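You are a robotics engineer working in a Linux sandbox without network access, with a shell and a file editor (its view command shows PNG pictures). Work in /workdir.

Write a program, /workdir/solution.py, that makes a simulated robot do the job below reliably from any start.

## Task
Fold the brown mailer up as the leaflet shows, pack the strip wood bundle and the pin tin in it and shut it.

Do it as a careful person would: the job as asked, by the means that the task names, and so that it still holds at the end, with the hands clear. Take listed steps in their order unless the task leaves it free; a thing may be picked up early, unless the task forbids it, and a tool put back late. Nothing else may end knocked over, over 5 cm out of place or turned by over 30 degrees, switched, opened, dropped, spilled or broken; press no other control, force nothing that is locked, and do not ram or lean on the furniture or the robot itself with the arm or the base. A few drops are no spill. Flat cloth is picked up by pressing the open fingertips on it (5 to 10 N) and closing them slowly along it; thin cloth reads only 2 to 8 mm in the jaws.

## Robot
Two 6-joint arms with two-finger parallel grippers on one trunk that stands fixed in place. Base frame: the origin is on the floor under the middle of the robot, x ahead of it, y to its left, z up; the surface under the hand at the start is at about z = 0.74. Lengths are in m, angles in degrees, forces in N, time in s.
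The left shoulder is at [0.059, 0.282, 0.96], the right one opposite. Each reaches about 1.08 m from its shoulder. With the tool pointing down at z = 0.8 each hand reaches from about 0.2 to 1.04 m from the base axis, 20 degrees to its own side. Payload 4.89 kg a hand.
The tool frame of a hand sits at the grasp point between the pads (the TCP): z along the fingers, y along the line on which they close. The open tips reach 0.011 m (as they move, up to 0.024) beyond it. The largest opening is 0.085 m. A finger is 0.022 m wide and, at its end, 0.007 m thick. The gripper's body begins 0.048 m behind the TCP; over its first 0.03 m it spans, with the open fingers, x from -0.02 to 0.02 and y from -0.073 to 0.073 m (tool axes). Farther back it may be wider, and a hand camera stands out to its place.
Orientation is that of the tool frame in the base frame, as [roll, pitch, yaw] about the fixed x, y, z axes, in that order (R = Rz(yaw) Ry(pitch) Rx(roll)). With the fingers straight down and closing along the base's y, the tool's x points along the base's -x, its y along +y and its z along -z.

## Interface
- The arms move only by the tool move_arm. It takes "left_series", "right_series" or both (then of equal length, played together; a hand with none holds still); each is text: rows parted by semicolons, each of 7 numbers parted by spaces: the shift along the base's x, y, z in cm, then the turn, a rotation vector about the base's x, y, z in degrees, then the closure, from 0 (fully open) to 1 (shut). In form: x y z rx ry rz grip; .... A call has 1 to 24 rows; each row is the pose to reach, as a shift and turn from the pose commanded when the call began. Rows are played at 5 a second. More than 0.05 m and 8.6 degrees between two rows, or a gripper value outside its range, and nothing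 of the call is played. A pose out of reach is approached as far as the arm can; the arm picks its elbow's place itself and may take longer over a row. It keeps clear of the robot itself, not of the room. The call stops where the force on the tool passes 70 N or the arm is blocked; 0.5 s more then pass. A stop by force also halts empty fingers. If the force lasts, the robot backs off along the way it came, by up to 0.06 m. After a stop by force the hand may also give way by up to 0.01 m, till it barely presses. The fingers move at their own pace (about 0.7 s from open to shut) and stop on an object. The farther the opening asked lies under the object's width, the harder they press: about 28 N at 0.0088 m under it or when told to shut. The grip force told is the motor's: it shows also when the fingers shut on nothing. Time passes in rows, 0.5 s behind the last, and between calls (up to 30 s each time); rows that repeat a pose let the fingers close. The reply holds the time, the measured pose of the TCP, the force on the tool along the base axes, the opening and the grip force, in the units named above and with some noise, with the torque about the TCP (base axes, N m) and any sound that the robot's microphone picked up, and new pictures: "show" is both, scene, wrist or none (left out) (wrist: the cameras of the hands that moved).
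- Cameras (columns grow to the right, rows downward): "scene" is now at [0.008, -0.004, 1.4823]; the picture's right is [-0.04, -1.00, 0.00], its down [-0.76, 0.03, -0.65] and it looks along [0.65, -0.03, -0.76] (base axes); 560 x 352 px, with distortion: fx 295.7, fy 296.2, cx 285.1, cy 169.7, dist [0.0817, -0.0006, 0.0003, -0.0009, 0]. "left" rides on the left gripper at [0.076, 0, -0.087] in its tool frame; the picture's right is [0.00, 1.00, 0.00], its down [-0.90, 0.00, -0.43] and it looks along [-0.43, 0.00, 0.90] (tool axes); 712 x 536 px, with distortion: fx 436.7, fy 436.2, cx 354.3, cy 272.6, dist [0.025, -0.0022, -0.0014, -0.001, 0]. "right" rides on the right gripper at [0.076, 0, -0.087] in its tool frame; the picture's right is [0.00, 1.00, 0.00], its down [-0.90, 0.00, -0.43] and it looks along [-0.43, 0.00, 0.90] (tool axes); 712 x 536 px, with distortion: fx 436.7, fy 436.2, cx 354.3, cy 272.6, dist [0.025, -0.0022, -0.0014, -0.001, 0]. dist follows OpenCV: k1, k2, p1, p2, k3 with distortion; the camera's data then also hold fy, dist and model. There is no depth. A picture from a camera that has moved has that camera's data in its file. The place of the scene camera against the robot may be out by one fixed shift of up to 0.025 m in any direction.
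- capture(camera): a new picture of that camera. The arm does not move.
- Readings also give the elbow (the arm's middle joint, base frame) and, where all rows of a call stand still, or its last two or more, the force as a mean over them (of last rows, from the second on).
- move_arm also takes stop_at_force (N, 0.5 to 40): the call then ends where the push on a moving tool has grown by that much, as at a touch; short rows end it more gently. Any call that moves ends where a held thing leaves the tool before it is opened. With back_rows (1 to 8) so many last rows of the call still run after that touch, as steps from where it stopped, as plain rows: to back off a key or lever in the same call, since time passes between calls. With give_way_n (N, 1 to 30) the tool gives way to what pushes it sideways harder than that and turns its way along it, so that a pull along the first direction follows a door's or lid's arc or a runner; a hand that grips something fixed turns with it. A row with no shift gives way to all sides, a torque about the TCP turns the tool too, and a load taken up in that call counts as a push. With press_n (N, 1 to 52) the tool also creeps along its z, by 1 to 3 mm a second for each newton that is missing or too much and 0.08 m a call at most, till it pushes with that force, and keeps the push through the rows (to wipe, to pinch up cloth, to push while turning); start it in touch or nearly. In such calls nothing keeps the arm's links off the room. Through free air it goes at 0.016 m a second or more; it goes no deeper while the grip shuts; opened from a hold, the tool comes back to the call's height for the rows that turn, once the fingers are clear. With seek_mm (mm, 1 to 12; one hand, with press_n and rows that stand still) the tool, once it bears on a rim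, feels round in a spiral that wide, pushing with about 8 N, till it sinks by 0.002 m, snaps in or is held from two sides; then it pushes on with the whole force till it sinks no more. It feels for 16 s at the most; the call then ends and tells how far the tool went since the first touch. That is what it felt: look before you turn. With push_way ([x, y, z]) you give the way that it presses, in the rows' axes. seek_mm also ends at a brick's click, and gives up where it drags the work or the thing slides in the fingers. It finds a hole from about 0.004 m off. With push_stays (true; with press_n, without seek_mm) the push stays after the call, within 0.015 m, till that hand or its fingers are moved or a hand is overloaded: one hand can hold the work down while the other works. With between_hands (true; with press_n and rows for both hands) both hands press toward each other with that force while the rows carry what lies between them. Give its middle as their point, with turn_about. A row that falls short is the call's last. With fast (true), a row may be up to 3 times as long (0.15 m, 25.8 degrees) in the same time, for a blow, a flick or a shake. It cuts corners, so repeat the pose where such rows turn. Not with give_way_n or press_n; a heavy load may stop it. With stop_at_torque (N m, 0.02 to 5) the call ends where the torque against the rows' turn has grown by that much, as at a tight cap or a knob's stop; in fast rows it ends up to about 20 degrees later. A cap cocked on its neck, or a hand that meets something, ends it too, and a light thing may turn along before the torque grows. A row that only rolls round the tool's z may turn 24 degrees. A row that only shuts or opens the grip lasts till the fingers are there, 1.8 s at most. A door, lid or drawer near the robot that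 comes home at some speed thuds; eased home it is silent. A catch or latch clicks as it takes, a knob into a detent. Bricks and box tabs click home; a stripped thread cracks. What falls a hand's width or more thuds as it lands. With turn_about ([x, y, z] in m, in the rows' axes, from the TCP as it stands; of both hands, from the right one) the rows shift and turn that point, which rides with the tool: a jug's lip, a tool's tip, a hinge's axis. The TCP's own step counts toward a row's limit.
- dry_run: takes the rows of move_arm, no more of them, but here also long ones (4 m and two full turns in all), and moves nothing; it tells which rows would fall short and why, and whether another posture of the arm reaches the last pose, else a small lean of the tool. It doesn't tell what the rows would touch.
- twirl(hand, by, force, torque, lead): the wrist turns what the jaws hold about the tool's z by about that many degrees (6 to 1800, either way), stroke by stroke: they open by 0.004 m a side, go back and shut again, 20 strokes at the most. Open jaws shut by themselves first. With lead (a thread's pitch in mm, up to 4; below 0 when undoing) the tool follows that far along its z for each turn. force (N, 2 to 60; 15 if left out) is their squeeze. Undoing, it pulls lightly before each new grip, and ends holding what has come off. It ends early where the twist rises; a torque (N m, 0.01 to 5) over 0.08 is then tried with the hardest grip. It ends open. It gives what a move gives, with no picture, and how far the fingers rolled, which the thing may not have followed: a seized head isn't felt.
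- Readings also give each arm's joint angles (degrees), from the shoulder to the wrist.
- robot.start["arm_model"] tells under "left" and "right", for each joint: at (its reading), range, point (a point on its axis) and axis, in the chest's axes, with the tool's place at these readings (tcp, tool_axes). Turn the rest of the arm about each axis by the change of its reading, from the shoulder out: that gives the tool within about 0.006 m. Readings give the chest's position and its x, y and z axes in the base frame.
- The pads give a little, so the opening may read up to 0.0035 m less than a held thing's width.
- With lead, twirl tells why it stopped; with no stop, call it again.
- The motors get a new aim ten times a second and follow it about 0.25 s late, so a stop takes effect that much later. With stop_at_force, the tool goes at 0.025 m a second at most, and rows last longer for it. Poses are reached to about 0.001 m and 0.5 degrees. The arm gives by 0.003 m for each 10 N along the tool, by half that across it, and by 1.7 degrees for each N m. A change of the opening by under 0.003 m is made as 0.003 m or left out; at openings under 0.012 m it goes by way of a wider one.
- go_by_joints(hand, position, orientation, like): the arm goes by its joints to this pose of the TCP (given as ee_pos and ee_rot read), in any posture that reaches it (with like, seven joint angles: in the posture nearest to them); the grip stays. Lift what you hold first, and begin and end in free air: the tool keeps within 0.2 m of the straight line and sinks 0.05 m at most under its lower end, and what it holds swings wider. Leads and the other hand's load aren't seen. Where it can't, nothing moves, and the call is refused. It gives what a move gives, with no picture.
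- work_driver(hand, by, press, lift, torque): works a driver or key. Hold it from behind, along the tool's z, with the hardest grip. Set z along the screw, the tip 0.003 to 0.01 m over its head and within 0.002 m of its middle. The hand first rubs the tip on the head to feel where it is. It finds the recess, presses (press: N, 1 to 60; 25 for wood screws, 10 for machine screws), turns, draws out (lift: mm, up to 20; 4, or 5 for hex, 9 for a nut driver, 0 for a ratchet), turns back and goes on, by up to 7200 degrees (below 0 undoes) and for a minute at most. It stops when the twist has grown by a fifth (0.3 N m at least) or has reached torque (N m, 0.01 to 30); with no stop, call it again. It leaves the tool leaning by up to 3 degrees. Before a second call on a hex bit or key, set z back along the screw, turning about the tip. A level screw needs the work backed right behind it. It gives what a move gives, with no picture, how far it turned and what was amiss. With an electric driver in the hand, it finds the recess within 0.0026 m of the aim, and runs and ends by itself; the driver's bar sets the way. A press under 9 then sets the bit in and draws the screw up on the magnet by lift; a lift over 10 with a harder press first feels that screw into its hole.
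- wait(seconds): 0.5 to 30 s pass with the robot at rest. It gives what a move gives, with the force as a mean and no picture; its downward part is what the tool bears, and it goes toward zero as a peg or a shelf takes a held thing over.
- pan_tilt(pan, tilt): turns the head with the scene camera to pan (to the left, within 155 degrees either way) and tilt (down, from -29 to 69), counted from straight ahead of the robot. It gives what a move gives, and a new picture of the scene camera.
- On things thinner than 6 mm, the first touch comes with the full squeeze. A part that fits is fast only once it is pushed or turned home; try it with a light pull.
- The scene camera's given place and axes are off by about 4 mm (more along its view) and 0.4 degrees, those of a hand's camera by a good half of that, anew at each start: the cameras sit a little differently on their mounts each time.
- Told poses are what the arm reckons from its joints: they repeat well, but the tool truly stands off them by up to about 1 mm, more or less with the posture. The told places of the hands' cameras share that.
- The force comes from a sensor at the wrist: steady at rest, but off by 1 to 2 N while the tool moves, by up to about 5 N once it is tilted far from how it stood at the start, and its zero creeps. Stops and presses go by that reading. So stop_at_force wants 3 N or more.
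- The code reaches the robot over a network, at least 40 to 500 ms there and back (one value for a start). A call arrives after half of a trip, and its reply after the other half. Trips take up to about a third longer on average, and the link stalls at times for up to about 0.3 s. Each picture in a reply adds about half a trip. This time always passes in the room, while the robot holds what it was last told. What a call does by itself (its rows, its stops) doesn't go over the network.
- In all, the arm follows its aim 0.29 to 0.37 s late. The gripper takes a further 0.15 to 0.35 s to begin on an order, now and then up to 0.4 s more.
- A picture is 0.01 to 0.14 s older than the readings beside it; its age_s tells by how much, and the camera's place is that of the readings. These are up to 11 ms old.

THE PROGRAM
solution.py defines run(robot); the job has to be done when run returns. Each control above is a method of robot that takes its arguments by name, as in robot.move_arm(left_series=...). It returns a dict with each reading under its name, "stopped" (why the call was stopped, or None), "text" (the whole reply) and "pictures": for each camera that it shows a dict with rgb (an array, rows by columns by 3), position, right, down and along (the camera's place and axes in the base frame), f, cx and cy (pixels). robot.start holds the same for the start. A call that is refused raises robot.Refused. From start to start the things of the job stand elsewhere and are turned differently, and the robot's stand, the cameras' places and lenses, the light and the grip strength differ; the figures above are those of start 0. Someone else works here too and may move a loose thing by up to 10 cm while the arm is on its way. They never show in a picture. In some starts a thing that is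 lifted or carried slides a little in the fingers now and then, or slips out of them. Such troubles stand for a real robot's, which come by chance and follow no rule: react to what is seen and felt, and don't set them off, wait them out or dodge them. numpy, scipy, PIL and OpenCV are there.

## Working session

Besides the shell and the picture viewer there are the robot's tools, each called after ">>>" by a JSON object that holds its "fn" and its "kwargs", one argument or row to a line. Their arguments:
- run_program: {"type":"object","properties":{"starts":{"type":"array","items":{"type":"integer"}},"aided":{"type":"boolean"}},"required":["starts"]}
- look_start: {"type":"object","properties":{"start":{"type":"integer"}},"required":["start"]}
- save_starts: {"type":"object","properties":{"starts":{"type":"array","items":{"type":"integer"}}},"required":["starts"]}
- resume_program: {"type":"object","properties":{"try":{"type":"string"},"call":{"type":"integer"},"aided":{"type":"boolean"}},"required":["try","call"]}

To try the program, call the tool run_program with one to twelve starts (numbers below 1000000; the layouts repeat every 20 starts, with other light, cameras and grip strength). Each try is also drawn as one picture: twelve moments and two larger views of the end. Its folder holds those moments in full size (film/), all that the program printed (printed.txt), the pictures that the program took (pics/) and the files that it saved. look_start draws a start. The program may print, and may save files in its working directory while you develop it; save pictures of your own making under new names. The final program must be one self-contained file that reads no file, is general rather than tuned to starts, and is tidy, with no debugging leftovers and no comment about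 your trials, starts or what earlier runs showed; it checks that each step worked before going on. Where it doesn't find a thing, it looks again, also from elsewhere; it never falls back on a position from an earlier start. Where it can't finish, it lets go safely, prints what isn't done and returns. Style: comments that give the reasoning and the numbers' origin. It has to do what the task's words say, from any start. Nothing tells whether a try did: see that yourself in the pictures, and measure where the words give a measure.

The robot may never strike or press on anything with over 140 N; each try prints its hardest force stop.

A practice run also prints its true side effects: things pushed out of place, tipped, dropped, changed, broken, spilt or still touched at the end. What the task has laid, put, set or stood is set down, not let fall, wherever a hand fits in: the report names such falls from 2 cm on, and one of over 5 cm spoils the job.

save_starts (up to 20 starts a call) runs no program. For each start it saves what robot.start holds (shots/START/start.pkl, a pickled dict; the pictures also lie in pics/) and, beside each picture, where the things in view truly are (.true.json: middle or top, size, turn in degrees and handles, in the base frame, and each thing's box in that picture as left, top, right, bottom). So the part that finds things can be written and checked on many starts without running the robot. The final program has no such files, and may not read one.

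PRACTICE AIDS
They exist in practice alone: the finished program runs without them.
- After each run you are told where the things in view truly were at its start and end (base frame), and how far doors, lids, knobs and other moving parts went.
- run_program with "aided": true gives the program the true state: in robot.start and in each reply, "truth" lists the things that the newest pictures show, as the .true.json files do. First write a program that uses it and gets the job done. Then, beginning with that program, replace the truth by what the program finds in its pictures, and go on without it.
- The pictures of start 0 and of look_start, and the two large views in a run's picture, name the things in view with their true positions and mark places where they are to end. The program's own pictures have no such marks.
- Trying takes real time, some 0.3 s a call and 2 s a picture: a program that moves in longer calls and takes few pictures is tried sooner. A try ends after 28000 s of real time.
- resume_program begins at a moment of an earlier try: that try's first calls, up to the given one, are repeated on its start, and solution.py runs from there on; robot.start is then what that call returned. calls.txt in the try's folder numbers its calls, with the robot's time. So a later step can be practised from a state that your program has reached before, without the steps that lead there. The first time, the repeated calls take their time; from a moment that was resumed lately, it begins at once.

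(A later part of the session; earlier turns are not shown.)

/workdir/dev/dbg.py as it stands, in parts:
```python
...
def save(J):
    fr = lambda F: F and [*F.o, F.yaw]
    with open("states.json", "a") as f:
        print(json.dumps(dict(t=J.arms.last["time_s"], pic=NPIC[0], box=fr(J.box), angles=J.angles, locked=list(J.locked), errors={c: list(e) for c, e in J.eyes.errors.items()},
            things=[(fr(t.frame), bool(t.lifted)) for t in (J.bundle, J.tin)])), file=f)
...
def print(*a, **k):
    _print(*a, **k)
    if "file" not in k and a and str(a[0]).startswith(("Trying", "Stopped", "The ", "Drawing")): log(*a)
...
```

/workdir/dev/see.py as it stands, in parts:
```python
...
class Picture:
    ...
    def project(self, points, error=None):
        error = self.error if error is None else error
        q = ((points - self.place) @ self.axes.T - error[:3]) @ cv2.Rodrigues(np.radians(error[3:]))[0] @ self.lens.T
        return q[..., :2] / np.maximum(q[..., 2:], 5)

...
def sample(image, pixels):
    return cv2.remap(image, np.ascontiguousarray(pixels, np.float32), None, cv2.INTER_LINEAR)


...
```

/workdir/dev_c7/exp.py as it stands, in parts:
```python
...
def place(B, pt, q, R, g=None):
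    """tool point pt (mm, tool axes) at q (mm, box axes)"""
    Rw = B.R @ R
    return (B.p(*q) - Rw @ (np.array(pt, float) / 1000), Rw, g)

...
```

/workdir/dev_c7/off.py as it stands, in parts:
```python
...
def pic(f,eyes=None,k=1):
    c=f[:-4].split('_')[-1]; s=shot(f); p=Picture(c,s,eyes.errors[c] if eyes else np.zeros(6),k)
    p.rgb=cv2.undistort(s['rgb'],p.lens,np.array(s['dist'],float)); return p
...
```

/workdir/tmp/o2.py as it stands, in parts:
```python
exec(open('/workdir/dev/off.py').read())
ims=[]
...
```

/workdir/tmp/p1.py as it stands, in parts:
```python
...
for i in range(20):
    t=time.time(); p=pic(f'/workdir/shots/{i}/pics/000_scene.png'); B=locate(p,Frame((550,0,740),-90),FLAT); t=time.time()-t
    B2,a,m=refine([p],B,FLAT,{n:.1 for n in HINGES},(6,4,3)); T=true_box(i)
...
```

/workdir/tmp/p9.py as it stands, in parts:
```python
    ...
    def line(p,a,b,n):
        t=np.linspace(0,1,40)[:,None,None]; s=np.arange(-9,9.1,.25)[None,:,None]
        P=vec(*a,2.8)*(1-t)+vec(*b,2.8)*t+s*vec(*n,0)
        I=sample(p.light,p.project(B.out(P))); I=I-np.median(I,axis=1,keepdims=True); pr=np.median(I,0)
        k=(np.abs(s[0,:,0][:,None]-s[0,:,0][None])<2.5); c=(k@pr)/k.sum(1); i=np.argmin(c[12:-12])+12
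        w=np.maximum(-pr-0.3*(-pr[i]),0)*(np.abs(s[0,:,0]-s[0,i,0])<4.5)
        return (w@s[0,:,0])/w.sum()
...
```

View /workdir/tmp/a.png

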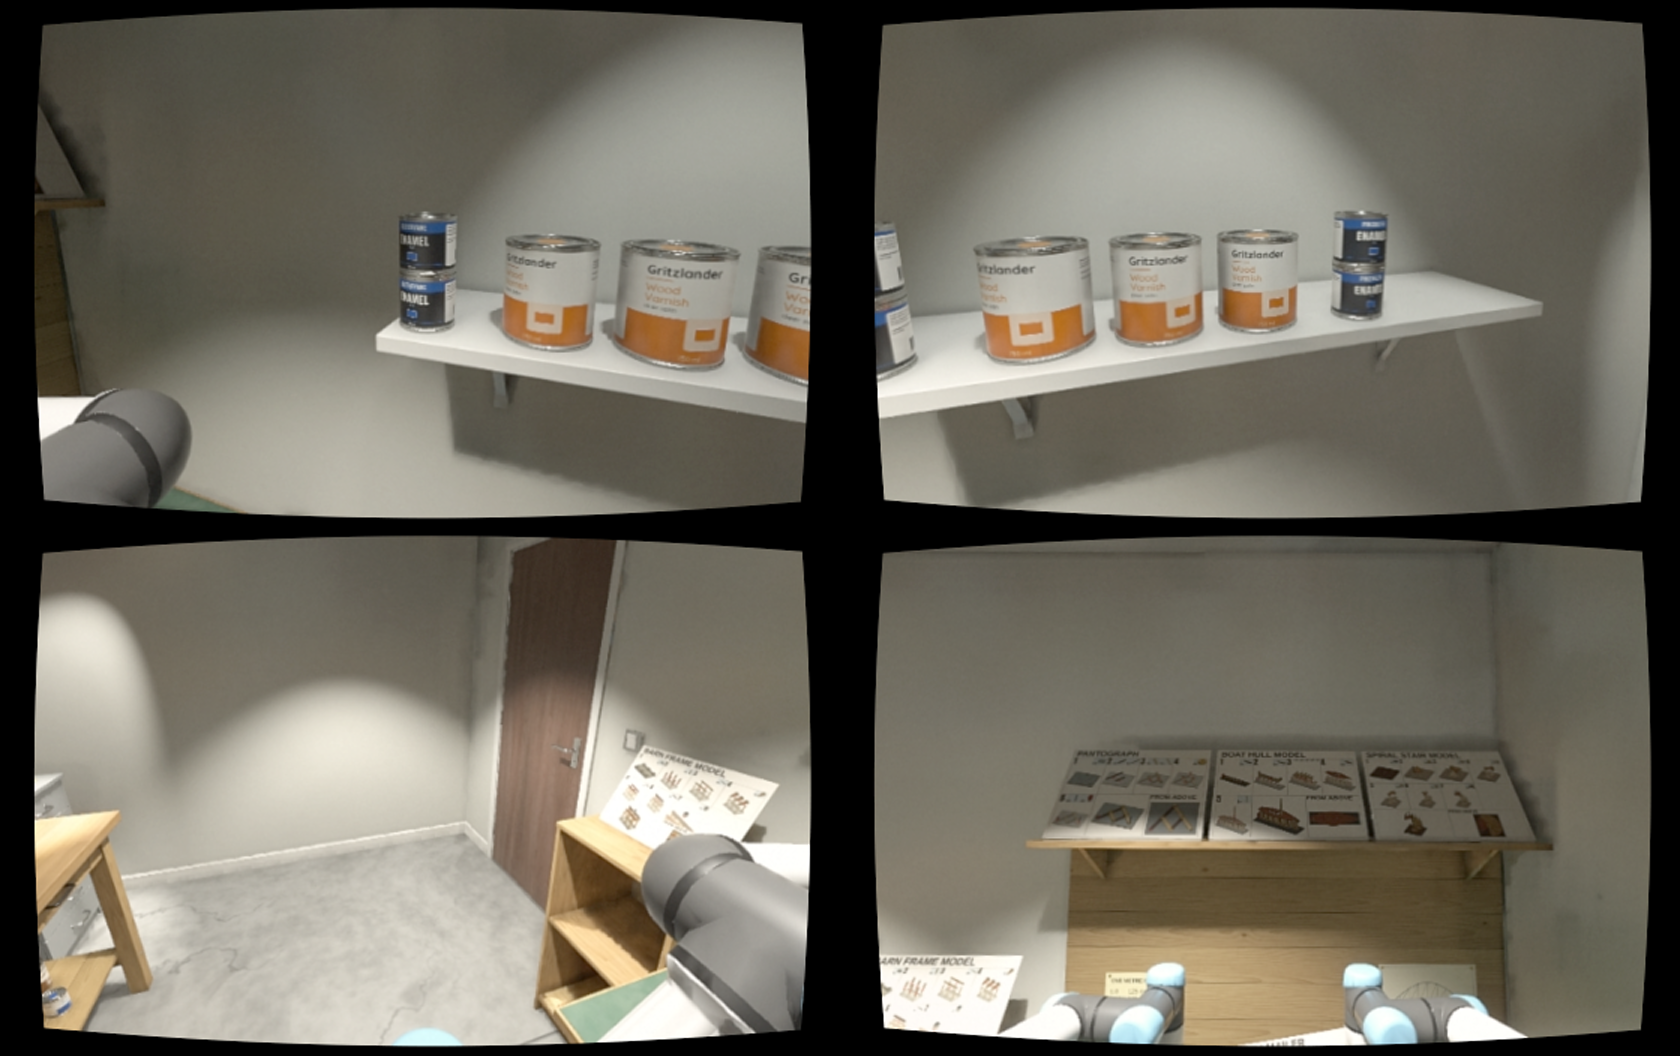

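```bash
cd /workdir && cat > tmp/o3.py <<'E'
exec(open('/workdir/dev/off.py').read())
P=[pic('/workdir/runs/060_start8/pics/%03d_scene.png'%i) for i in (2,3,4,5)]
def ray(p,x,y): return np.array([x/1.5,y/1.5,1])@np.linalg.inv(p.lens).T@p.axes
def aty(p,x,y,Y): r=ray(p,x,y); return (p.place+r*(Y-p.place[1])/r[1]).round()
def atx(p,x,y,Y): r=ray(p,x,y); return (p.place+r*(Y-p.place[0])/r[0]).round()
print(P[0].place,P[1].place)
print('back edge',aty(P[0],462,289,-725),aty(P[0],500,293,-725),aty(P[1],1425-840,272,-725))
for Y in (-480,-500,-520): print(Y,'corner top',aty(P[0],377,338,Y),'bottom',aty(P[0],377,349,Y),'edge',aty(P[0],805,400,Y),aty(P[1],1540-840,305,Y))
print('ledge',atx(P[3],1027-840,844-528,1100),atx(P[3],1552-840,847-528,1100),atx(P[3],1500-840,880-528,1240))
E
python3 tmp/o3.py
cat > tmp/o4.py <<'E'
exec(open('/workdir/dev/off.py').read())
ims=[]
for i in range(20):
    q=pic(f'/workdir/shots/{i}/pics/000_scene.png')
    xs,ys=np.arange(1400,199,-5),np.arange(1000,-1001,-5)
    G=np.dstack(np.meshgrid(xs,ys,indexing='ij')).astype(float)
    im=sample((255*(q.rgb/255)**.7).astype(np.uint8),q.project(np.dstack([G,np.full(G.shape[:2],740.)])))
    for y in (-700,-800): cv2.line(im,((1000-y)//5,0),((1000-y)//5,240),(255,0,0))
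    for x in (300,400,500): cv2.line(im,(300,(1400-x)//5),(400,(1400-x)//5),(255,255,0))
    cv2.putText(im,str(i),(185,20),0,.7,(255,255,0),2)
    ims.append(cv2.resize(im[:,180:],None,fx=1.4,fy=1.4))
Image.fromarray(np.vstack([np.hstack(ims[5*r:5*r+5]) for r in range(4)])).save('/workdir/tmp/a.png')
E
python3 tmp/o4.py
```

```text
[ -45.3 -111.7 1559.2] [-126.8 -111.7 1559.3]
back edge [ 117. -725. 1388.] [  53. -725. 1387.] [-692. -725. 1386.]
-480 corner top [ 150. -480. 1390.] bottom [ 150. -480. 1377.] edge [-230. -480. 1392.] [-678. -480. 1391.]
-500 corner top [ 161. -500. 1381.] bottom [ 161. -500. 1367.] edge [-240. -500. 1382.] [-708. -500. 1381.]
-520 corner top [ 171. -520. 1372.] bottom [ 172. -520. 1357.] edge [-250. -520. 1373.] [-738. -520. 1372.]
ledge [1100.  661. 1513.] [1100. -780. 1505.] [1240. -715. 1394.]
```

View /workdir/tmp/a.png

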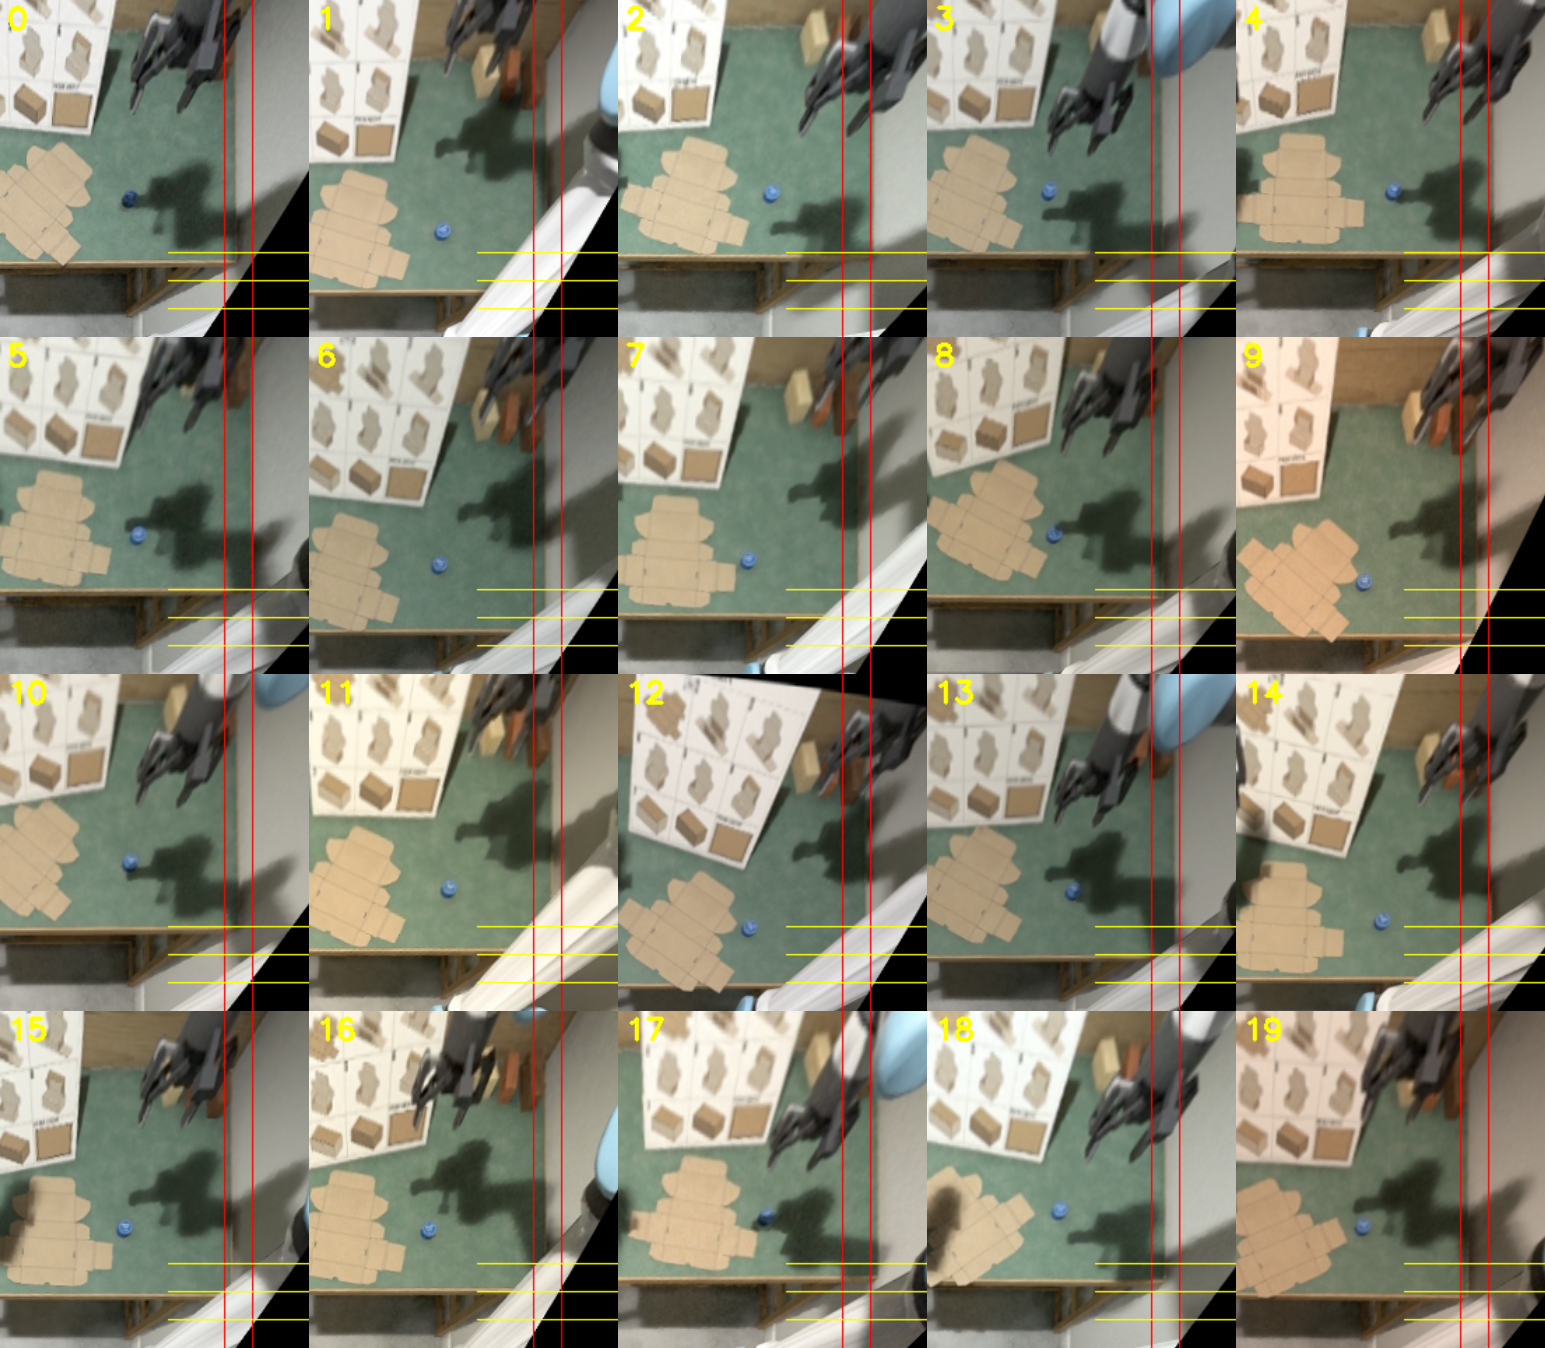

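```bash
cd /workdir; wc -l dev/*.py; cat dev/mk.sh dev/final.sh; cat dev/core.py
```

```text
    72 dev/base.py
   122 dev/bench.py
    82 dev/chk.py
   144 dev/core.py
    99 dev/dbg.py
    51 dev/exp.py
    48 dev/fake.py
   395 dev/job.py
   128 dev/main.py
    66 dev/model.py
    20 dev/mont.py
    32 dev/off.py
    92 dev/pack.py
    51 dev/r.py
    83 dev/s1.py
    47 dev/s1h.py
   252 dev/see.py
    20 dev/t1.py
    25 dev/t2.py
    61 dev/t3.py
    39 dev/t4.py
    35 dev/tr.py
    19 dev/vis.py
    15 dev/x1.py
     5 dev/x2.py
  2003 total
# sh dev/mk.sh [RUN TIME]...   env: UNTIL="step name" VERBOSE=0/1 EXTRA=file
cd /workdir; cat dev/core.py dev/model.py dev/see.py dev/bench.py dev/job.py dev/pack.py dev/main.py dev/dbg.py > solution.py
python3 - "$@" >> solution.py <<'P'
import sys, json, os, glob
print("UNTIL, VERBOSE = %r, %s" % (os.environ.get("UNTIL"), os.environ.get("VERBOSE", 0)))
print("RESUME = []")
for name, t in zip(sys.argv[1::2], sys.argv[2::2]):
    run = glob.glob("runs/%s*" % name)[0]
    S = [s for s in map(json.loads, open(run + "/states.json")) if s["t"] <= float(t) + 0.6][-1]
    print("RESUME.append(%r)" % S)
    calls = [l.split() for l in open(run + "/calls.txt")]
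    c = [c for c in calls if c[0].isdigit() and abs(float(c[1]) - S["t"]) < 0.11]
    print(run, "resume at call", c, file=sys.stderr)
P
[ -n "$EXTRA" ] && cat $EXTRA >> solution.py
python3 -m py_compile solution.py
cd /workdir; cat dev/core.py dev/model.py dev/see.py dev/bench.py dev/job.py dev/pack.py dev/main.py > solution.py; python3 -m py_compile solution.py
import math
import re

import cv2
import numpy as np
from scipy.spatial.transform import Rotation as Rot

HANDS = ("left", "right")
X, Y, Z = np.eye(3)


def sin(deg): return math.sin(math.radians(deg))
def cos(deg): return math.cos(math.radians(deg))
def vec(*v): return np.array(v, float)
def unit(v): return np.asarray(v, float) / np.linalg.norm(v)
def rot(axis, deg): return cv2.Rodrigues(unit(axis) * math.radians(deg))[0]
def other(hand): return HANDS[hand == "left"]
def side_of(hand): return -1 if hand == "left" else 1


def tool(camera, lean=None, deg=0.0):
    """Tool axes: fingers down with the camera toward `camera`, then the wrist leant toward `lean`."""
    x = unit(camera)
    R = np.column_stack([x, np.cross(-Z, x), -Z])
    return R if lean is None else rot(np.cross(Z, lean), deg) @ R


def reach(opening):
    return 23.8 - 57 * (0.9943 - math.sqrt(1 - (opening / 114 - 0.106) ** 2))


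def backed(waypoint, by):
    """The waypoint, drawn back along the fingers."""
    p, R, opening = waypoint
    return p - by * R[:, 2], R, opening


def corners(opening):
    """Corners of the finger ends in tool axes, counted from the middle between them."""
    g = opening / 2
    return vec(*[(x, s * y, z) for x in (-11, 11) for s in (-1, 1) for y, z in ((g, 0), (g + 6.5, 0), (g + 12.5, -5))])


class Frame:
    """A frame on the bench, lengths in mm."""
    def __init__(self, origin, yaw):
        self.o, self.yaw, self.R = np.array(origin, float), yaw, rot(Z, yaw)
    def out(self, q): return self.o + np.asarray(q, float) @ self.R.T
    def into(self, p): return (np.asarray(p, float) - self.o) @ self.R
    def pose(self, q, R, opening=0.0, at=None):
        """Waypoint that has the tool's point `at` (default: between the finger ends) at q."""
        at = vec(0, 0, reach(opening)) if at is None else np.asarray(at, float)
        return self.out(q) - self.R @ R @ at, self.R @ R, opening


class Mishap(Exception):
    """Something didn't go as planned: the hands let go, and the robot looks before it tries again."""


class Arms:
    def __init__(self, robot):
        self.robot = robot
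        self.last = robot.start
        self.aim = {h: self.pose(h) for h in HANDS}
        self.opening = {h: min(85.0, self.gap(h)) for h in HANDS}
        self.carrying, self.clicks = False, 0

    def pose(self, h):
        return 1000 * vec(*self.last[h + "_ee_pos"]), Rot.from_euler("xyz", self.last[h + "_ee_rot"], degrees=True).as_matrix()

    def point(self, h, at=None):
        p, R = self.pose(h)
        return p + R @ (vec(0, 0, reach(self.opening[h])) if at is None else np.asarray(at, float))

    def force(self, h): return vec(*self.last[h + "_contact_force"])
    def gap(self, h): return 1000 * self.last[h + "_opening"]
    def here(self, h, opening=None): return (*self.aim[h], self.opening[h] if opening is None else opening)
    def shifted(self, h, by): return (self.aim[h][0] + by, self.aim[h][1], self.opening[h])

    def rows(self, h, path, step, turn):
        p, R = self.aim[h]
        rows = []
        for q, S, opening in path:
            rv = Rot.from_matrix(S @ R.T).as_rotvec()
            n = max(1, math.ceil(np.linalg.norm(q - p) / step - 1e-6), math.ceil(math.degrees(np.linalg.norm(rv)) / turn - 1e-6))
            rows += [(p + (q - p) * i / n, Rot.from_rotvec(rv * i / n).as_matrix() @ R, opening) for i in range(1, n + 1)]
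            p, R = q, S
        return rows

    def play(self, plans, free, options):
        """One call of move_arm. Returns why it stopped, if it did."""
        series = {}
        for h, rows in plans.items():
            p0, R0 = self.aim[h]
            series[h + "_series"] = ";".join(
                " ".join("%.4f" % v for v in (*(p - p0) / 10, *Rot.from_matrix(R @ R0.T).as_rotvec(degrees=True), 1 - o / 85))
                for p, R, o in rows)
        self.last = self.robot.move_arm(**series, **options)
        self.clicks += "click" in self.last["text"]
        stopped = self.last["stopped"] or ("out of reach" if "out of reach" in self.last["text"] else None)
        for h, rows in plans.items():
            start = self.aim[h][0]
            p, R, self.opening[h] = rows[-1]
            now, turned = self.pose(h)
            if stopped and "row's line" in stopped and np.linalg.norm(p - start) > 0:
                way = unit(p - start)
                p = start + way * np.dot(now - start, way)
            elif stopped:
                p, R = now, turned
            elif "press_n" in options:
                way = vec(*options["push_way"])
                give = 0.15 + 0.3 * np.dot(way, R[:, 2]) ** 2
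                p = p + way * (np.dot(now - p, way) - give * np.dot(self.force(h), way))
            elif free:
                p = now if np.linalg.norm(p - now) > 2 else (p + now) / 2
                R = Rot.from_rotvec(Rot.from_matrix(turned @ R.T).as_rotvec() / 2).as_matrix() @ R
            self.aim[h] = p, R
        return stopped

    def move(self, paths, step=40.0, turn=8.0, free=False, **options):
        while True:
            plans = {h: self.rows(h, path, step, turn) for h, path in paths.items()}
            n = max(len(rows) for rows in plans.values())
            plans = {h: rows + rows[-1:] * (n - len(rows)) for h, rows in plans.items()}
            done = min(n, 24)
            stopped = self.play({h: rows[:done] for h, rows in plans.items()}, free and done == n, options)
            if stopped and "left the tool" in stopped and not self.carrying:
                row = re.search(r"row (\d+)", stopped)
                done, stopped = (int(row.group(1)) if row else done) - 1, None
            if stopped and "as was asked" not in stopped:
                raise Mishap(stopped)
            if stopped or done == n:
                return stopped is not None
            crept = {h: self.aim[h][0] - rows[done - 1][0] if "press_n" in options and done else 0 for h, rows in plans.items()}
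            paths = {h: [(p + crept[h], R, opening) for p, R, opening in rows[done:]] for h, rows in plans.items()}

    def go(self, h, path, **options):
        return self.move({h: path}, **options)

    def touch(self, h, way, most, force=3.0):
        return self.go(h, [self.shifted(h, unit(way) * most)], step=1.5, stop_at_force=force)

    def press(self, h, way, force, rows=4, **options):
        self.go(h, [self.here(h)] * rows, press_n=force, push_way=[float(v) for v in unit(way)], **options)
```

```bash
cd /workdir; cat dev/bench.py dev/main.py
```

```text
# ---------------------------------------------------------------- getting about and looking
BASE = Frame((0, 0, 0), 0)
SQUARE = -90
SIDE_VIEW = (290, -60, 400), (0, 40), 16
FRONT_VIEW = (150, -130, 420), (150, 100), 0
HAND = vec(*[(x, s * y, z) for s in (-1, 1) for xs, y, z in (((-15, 15), 50, 25), ((-60, 100), 75, -70), ((-60, 100), 60, -260)) for x in xs])


class Moved(Mishap):
    """A thing isn't where it was last seen."""


class Bench:
    def __init__(self, robot):
        self.robot, self.arms, self.eyes = robot, Arms(robot), Eyes(robot)
        self.box = None
        self.angles = dict.fromkeys(HINGES, 0.0)
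        self.expected, self.locked, self.clicks_before = {}, set(), {}
        self.pictures, self.holder = {}, None
        self.bundle = Thing("strip wood bundle", "stuff", "pale", [(65, 18), (-65, 18), (-65, -18), (65, -18)], 17, 6)
        self.tin = Thing("pin tin", "blue", "blue", [(25 * cos(a), 25 * sin(a)) for a in range(0, 360, 30)], 18, 2.5)

    def headroom(self):
        """A height at which the finger ends pass over the mailer, as it was seen or as the step leaves it."""
        solids = slabs(self.box, self.angles) + slabs(self.box, {**self.angles, **self.expected})
        return max(np.concatenate(solids)[:, 2].max(), TABLE + 62) + 35

    def rise(self, h):
        A = self.arms
        return [A.shifted(h, max(self.headroom() - A.point(h)[2], 0) * Z)]

    def travel(self, h, *path):
        """Over everything on the bench to a place above the first waypoint, then along the waypoints."""
        p, R, opening = path[0]
        above = vec(p[0], p[1], max(p[2], self.headroom() + 20)), R, opening
        self.arms.go(h, self.rise(h) + [above, *path], free=True)

    def park(self, *hands, view=SIDE_VIEW):
        """The hands wait high beside the mailer, open, their cameras on it."""
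        (u, v, z), toward, tilt = view
        desk, paths = Frame(self.box.o, SQUARE), {}
        for h in hands:
            s = side_of(h)
            back = unit((s * (u - toward[0]), v - toward[1], 0))
            goal = desk.pose(vec(s * u, v, z), tool(back, back, tilt), 85, CAMERA)
            if np.linalg.norm(goal[0] - self.arms.aim[h][0]) > 5:
                paths[h] = self.rise(h) + [goal]
        if paths:
            self.arms.move(paths, free=True)

    def both_views(self, view=SIDE_VIEW):
        self.park(*HANDS, view=view)
        self.pictures = {h: self.eyes.capture(h) for h in HANDS}
        return list(self.pictures.values())

    def head_views(self):
        yield self.eyes.capture("scene")
        for pan, tilt in ((25, 50), (-25, 50), (0, 62), (0, 50)):
            self.robot.pan_tilt(pan=pan, tilt=tilt)
            yield self.eyes.capture("scene")

    def survey(self):
        """Finds the blank from the head, then fits it and all three cameras' errors to five pictures."""
        for head in self.head_views():
            head.error[:] = 0
            self.box = rough = locate(head, Frame((600, 0, TABLE), SQUARE), self.angles)
            if refine([head], rough, self.angles, [])[2] < 0.4:
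                continue
            pictures = self.both_views(FRONT_VIEW) + self.both_views()
            head = self.eyes.capture("scene")
            self.box = locate(pictures[-1], rough, self.angles, 60)
            head.error[:3] = head.axes @ (self.box.o - locate(head, self.box, self.angles, 12).o)
            self.box, match = self.eyes.calibrate(pictures + [head], self.box, self.angles)
            if match > 0.8:
                return
        raise Mishap("the flat mailer wasn't found")

    def look(self):
        """Measures where the mailer stands and how far each crease is folded."""
        worked = [name for name in self.expected if name not in self.locked]
        guesses = [{**self.angles, **self.expected}, self.angles]
        bent = [name for name in HINGES if name in worked or abs(self.angles[name]) > 5 and name not in self.locked]
        for attempt, view in enumerate((SIDE_VIEW, SIDE_VIEW, FRONT_VIEW, SIDE_VIEW)):
            pictures = self.both_views(view)
            box, angles, match = refine(pictures, self.box, swing(pictures, self.box, guesses, bent if attempt else worked), bent)
            if match > 0.8 - 0.04 * attempt and view is SIDE_VIEW:
                self.box, self.angles, self.expected = box, {**angles, **dict.fromkeys(self.locked, 90.0)}, {}
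                return
            fits = [refine(pictures, locate(picture, locate(picture, self.box, guess, 48), guess, 12), guess, bent) for picture in pictures for guess in guesses]
            box, _, match = max([(box, angles, match)] + fits, key=lambda found: found[2])
            if match > 0.5:
                self.box = box
        raise Mishap("the mailer isn't in a shape that is known")

    def watch(self, h):
        """The waiting hand's camera hasn't moved since the last look: where card and table have changed places, the mailer has."""
        before, now = self.pictures[h], self.eyes.capture(h)
        p, R = self.arms.pose(other(h))
        now.hide([p + HAND @ R.T])
        near = cv2.dilate(now.fill(slabs(self.box, self.angles)), np.ones((61, 61)))
        changed = near * sum((a.maps["card"] > 0.5) & (b.maps["stuff"] < -0.5) for a, b in ((before, now), (now, before)))
        if cv2.erode(changed.astype(np.uint8), np.ones((3, 3))).sum() > 150:
            raise Moved("the mailer was moved")

    def correct(self, shift):
        """The mailer was felt this far from where it was seen: later looks allow for that."""
        for picture in self.pictures.values():
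            picture.error[:3] += picture.axes @ shift

    def search(self, thing):
        def views():
            yield self.eyes.capture("scene")
            yield from self.both_views(FRONT_VIEW)
            yield from self.head_views()

        for picture in views():
            thing.frame = thing.find(picture, slabs(self.box, self.angles))
            if thing.frame:
                return
        raise Mishap("the %s wasn't found" % thing.name)


# ---------------------------------------------------------------- the job
class Job(Packer):
    def station(self):
        x, y, _ = self.box.o
        return Frame((np.clip(x, 480 if self.angles["back"] > 62 else 0, 610), np.clip(y, -120, 120), TABLE), SQUARE)

    def far_hand(self): return "left" if self.box.yaw < SQUARE else "right"
    def near_hand(self): return "right" if self.box.o[1] < 0 else "left"

    def is_locked(self, h):
        if self.is_rolled(h) and self.arms.clicks > self.clicks_before.get(h, math.inf):
            self.locked.update(side_parts(h))
        return h + " outer" in self.locked

    def is_clear(self, thing):
        return all(map(self.is_locked, HANDS)) or all(
            np.linalg.norm(thing.frame.o - frame.o) - thing.length / 2 > 280 for frame in (self.box, self.station()))

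    def is_square(self):
        return (self.angles["front"] < 62 or self.angles["lid"] > -12 and self.angles["back"] > 62
                or abs(self.box.yaw - SQUARE) < 6 and np.linalg.norm(self.box.o - self.station().o) < 15)

    def lies_behind(self, thing, v):
        place = self.packed(thing)
        return place is not None and place[1] > v

    def hold_for_roll(self, h):
        if self.is_locked(h):
            self.hold_inside(h, 35)
        else:
            self.hold_ears(h)

    def together(self, h, hold, work):
        hold(other(h))
        work(h)
        self.park(h)

    def steps(self):
        """(what, is it done, do it), in the leaflet's order."""
        def past(least, *names):
            return lambda: min(self.angles[name] for name in names) > least

        def held(hand, hold, work):
            return lambda: self.together(hand() if callable(hand) else hand, hold, work)

        def ears(h):
            return "fold the %s ears in" % h, past(60, h + " front ear", h + " back ear"), held(h, self.hold_inside, self.ears)

        def lift(h):
            return "lift the %s side wall" % h, past(20, h + " outer"), held(h, self.hold_inside, self.lift_side)

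        def roll(h):
            return "lock the %s side wall" % h, lambda: self.is_locked(h), held(h, self.hold_for_roll, self.lock_side)

        def wing(h):
            return "fold the %s wing" % h, past(60, h + " wing"), held(h, lambda o: self.hold_inside(o, 35), self.wing)

        def pack(thing, v, floor, least):
            return "pack the " + thing.name, lambda: self.lies_behind(thing, least), lambda: self.pack(thing, v, floor)

        return [("fold the front wall up", past(62, "front"), held(self.far_hand, self.hold_for_front, self.front_wall)),
                ("lift the back wall", past(30, "back"), held(self.near_hand, self.hold_for_back, self.lift_back)),
                ("fold the back wall up", past(66, "back"), held(self.near_hand, self.hold_for_back, self.back_wall)),
                *[step(h) for step in (ears, lift, roll, wing) for h in HANDS],
                pack(self.bundle, -1.5, 14, -50),
                ("push the bundle to the back wall", lambda: self.lies_behind(self.bundle, 22), lambda: self.push_back(self.near_hand())),
                pack(self.tin, -16, 2 * HALF, -21.5),
                ("fold the tuck flap", past(42, "flap"), held(self.near_hand, self.hold_side, self.flap)),
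                ("raise the lid", past(-12, "lid"), held(self.near_hand, self.hold_front, self.raise_lid)),
                ("lead the wings inside", past(30, "lid"), lambda: self.wings_in(self.near_hand())),
                ("shut the lid", past(78, "lid"), held(self.near_hand, self.hold_side, self.tuck))]

    def make_room(self):
        for thing in (self.bundle, self.tin):
            self.achieve("set the %s aside" % thing.name, lambda: self.is_clear(thing), lambda: self.set_aside(thing))
        self.achieve("set the mailer square", self.is_square, lambda: self.square(other(self.far_hand()), self.station()))

    def let_go(self):
        """After a mishap: sets down what is carried, opens what is pinched and draws the hands back, the holding one last."""
        A = self.arms
        carrying, A.carrying = A.carrying, False
        for h in sorted(HANDS, key=lambda h: h == self.holder):
            for attempt in range(6):
                try:
                    if A.gap(h) > A.opening[h] + 1.5:
                        if carrying:
                            A.touch(h, -Z, A.point(h)[2] - TABLE, 4)
                        A.go(h, [A.here(h, min(A.gap(h) + 12, 85))] * 2)
                    if A.point(h)[2] < self.headroom() and attempt < 3:
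                        A.go(h, [backed(A.here(h), 50)], step=10)
                    self.park(h)
                    break
                except Mishap as why:
                    print("Drawing the %s hand back: %s" % (h, why))

    def achieve(self, what, done, do, prepare=lambda: None):
        for _ in range(4):
            if done():
                return
            prepare()
            try:
                do()
                self.look()
            except (Mishap, self.robot.Refused) as why:
                print("Trying to %s: %s" % (what, why))
                self.let_go()
                self.look()
        if not done():
            raise Mishap("four tries weren't enough to " + what)


def run(robot):
    job = Job(robot)
    steps = job.steps()
    try:
        job.survey()
        job.search(job.bundle)
        job.search(job.tin)
        while steps:
            job.achieve(*steps[0], job.make_room)
            steps.pop(0)
        print("The mailer is folded, packed and shut.")
    except (Mishap, robot.Refused) as why:
        if job.box:
            job.let_go()
        print("Stopped: %s. Not done: %s." % (why, ", ".join(step[0] for step in steps)))
```

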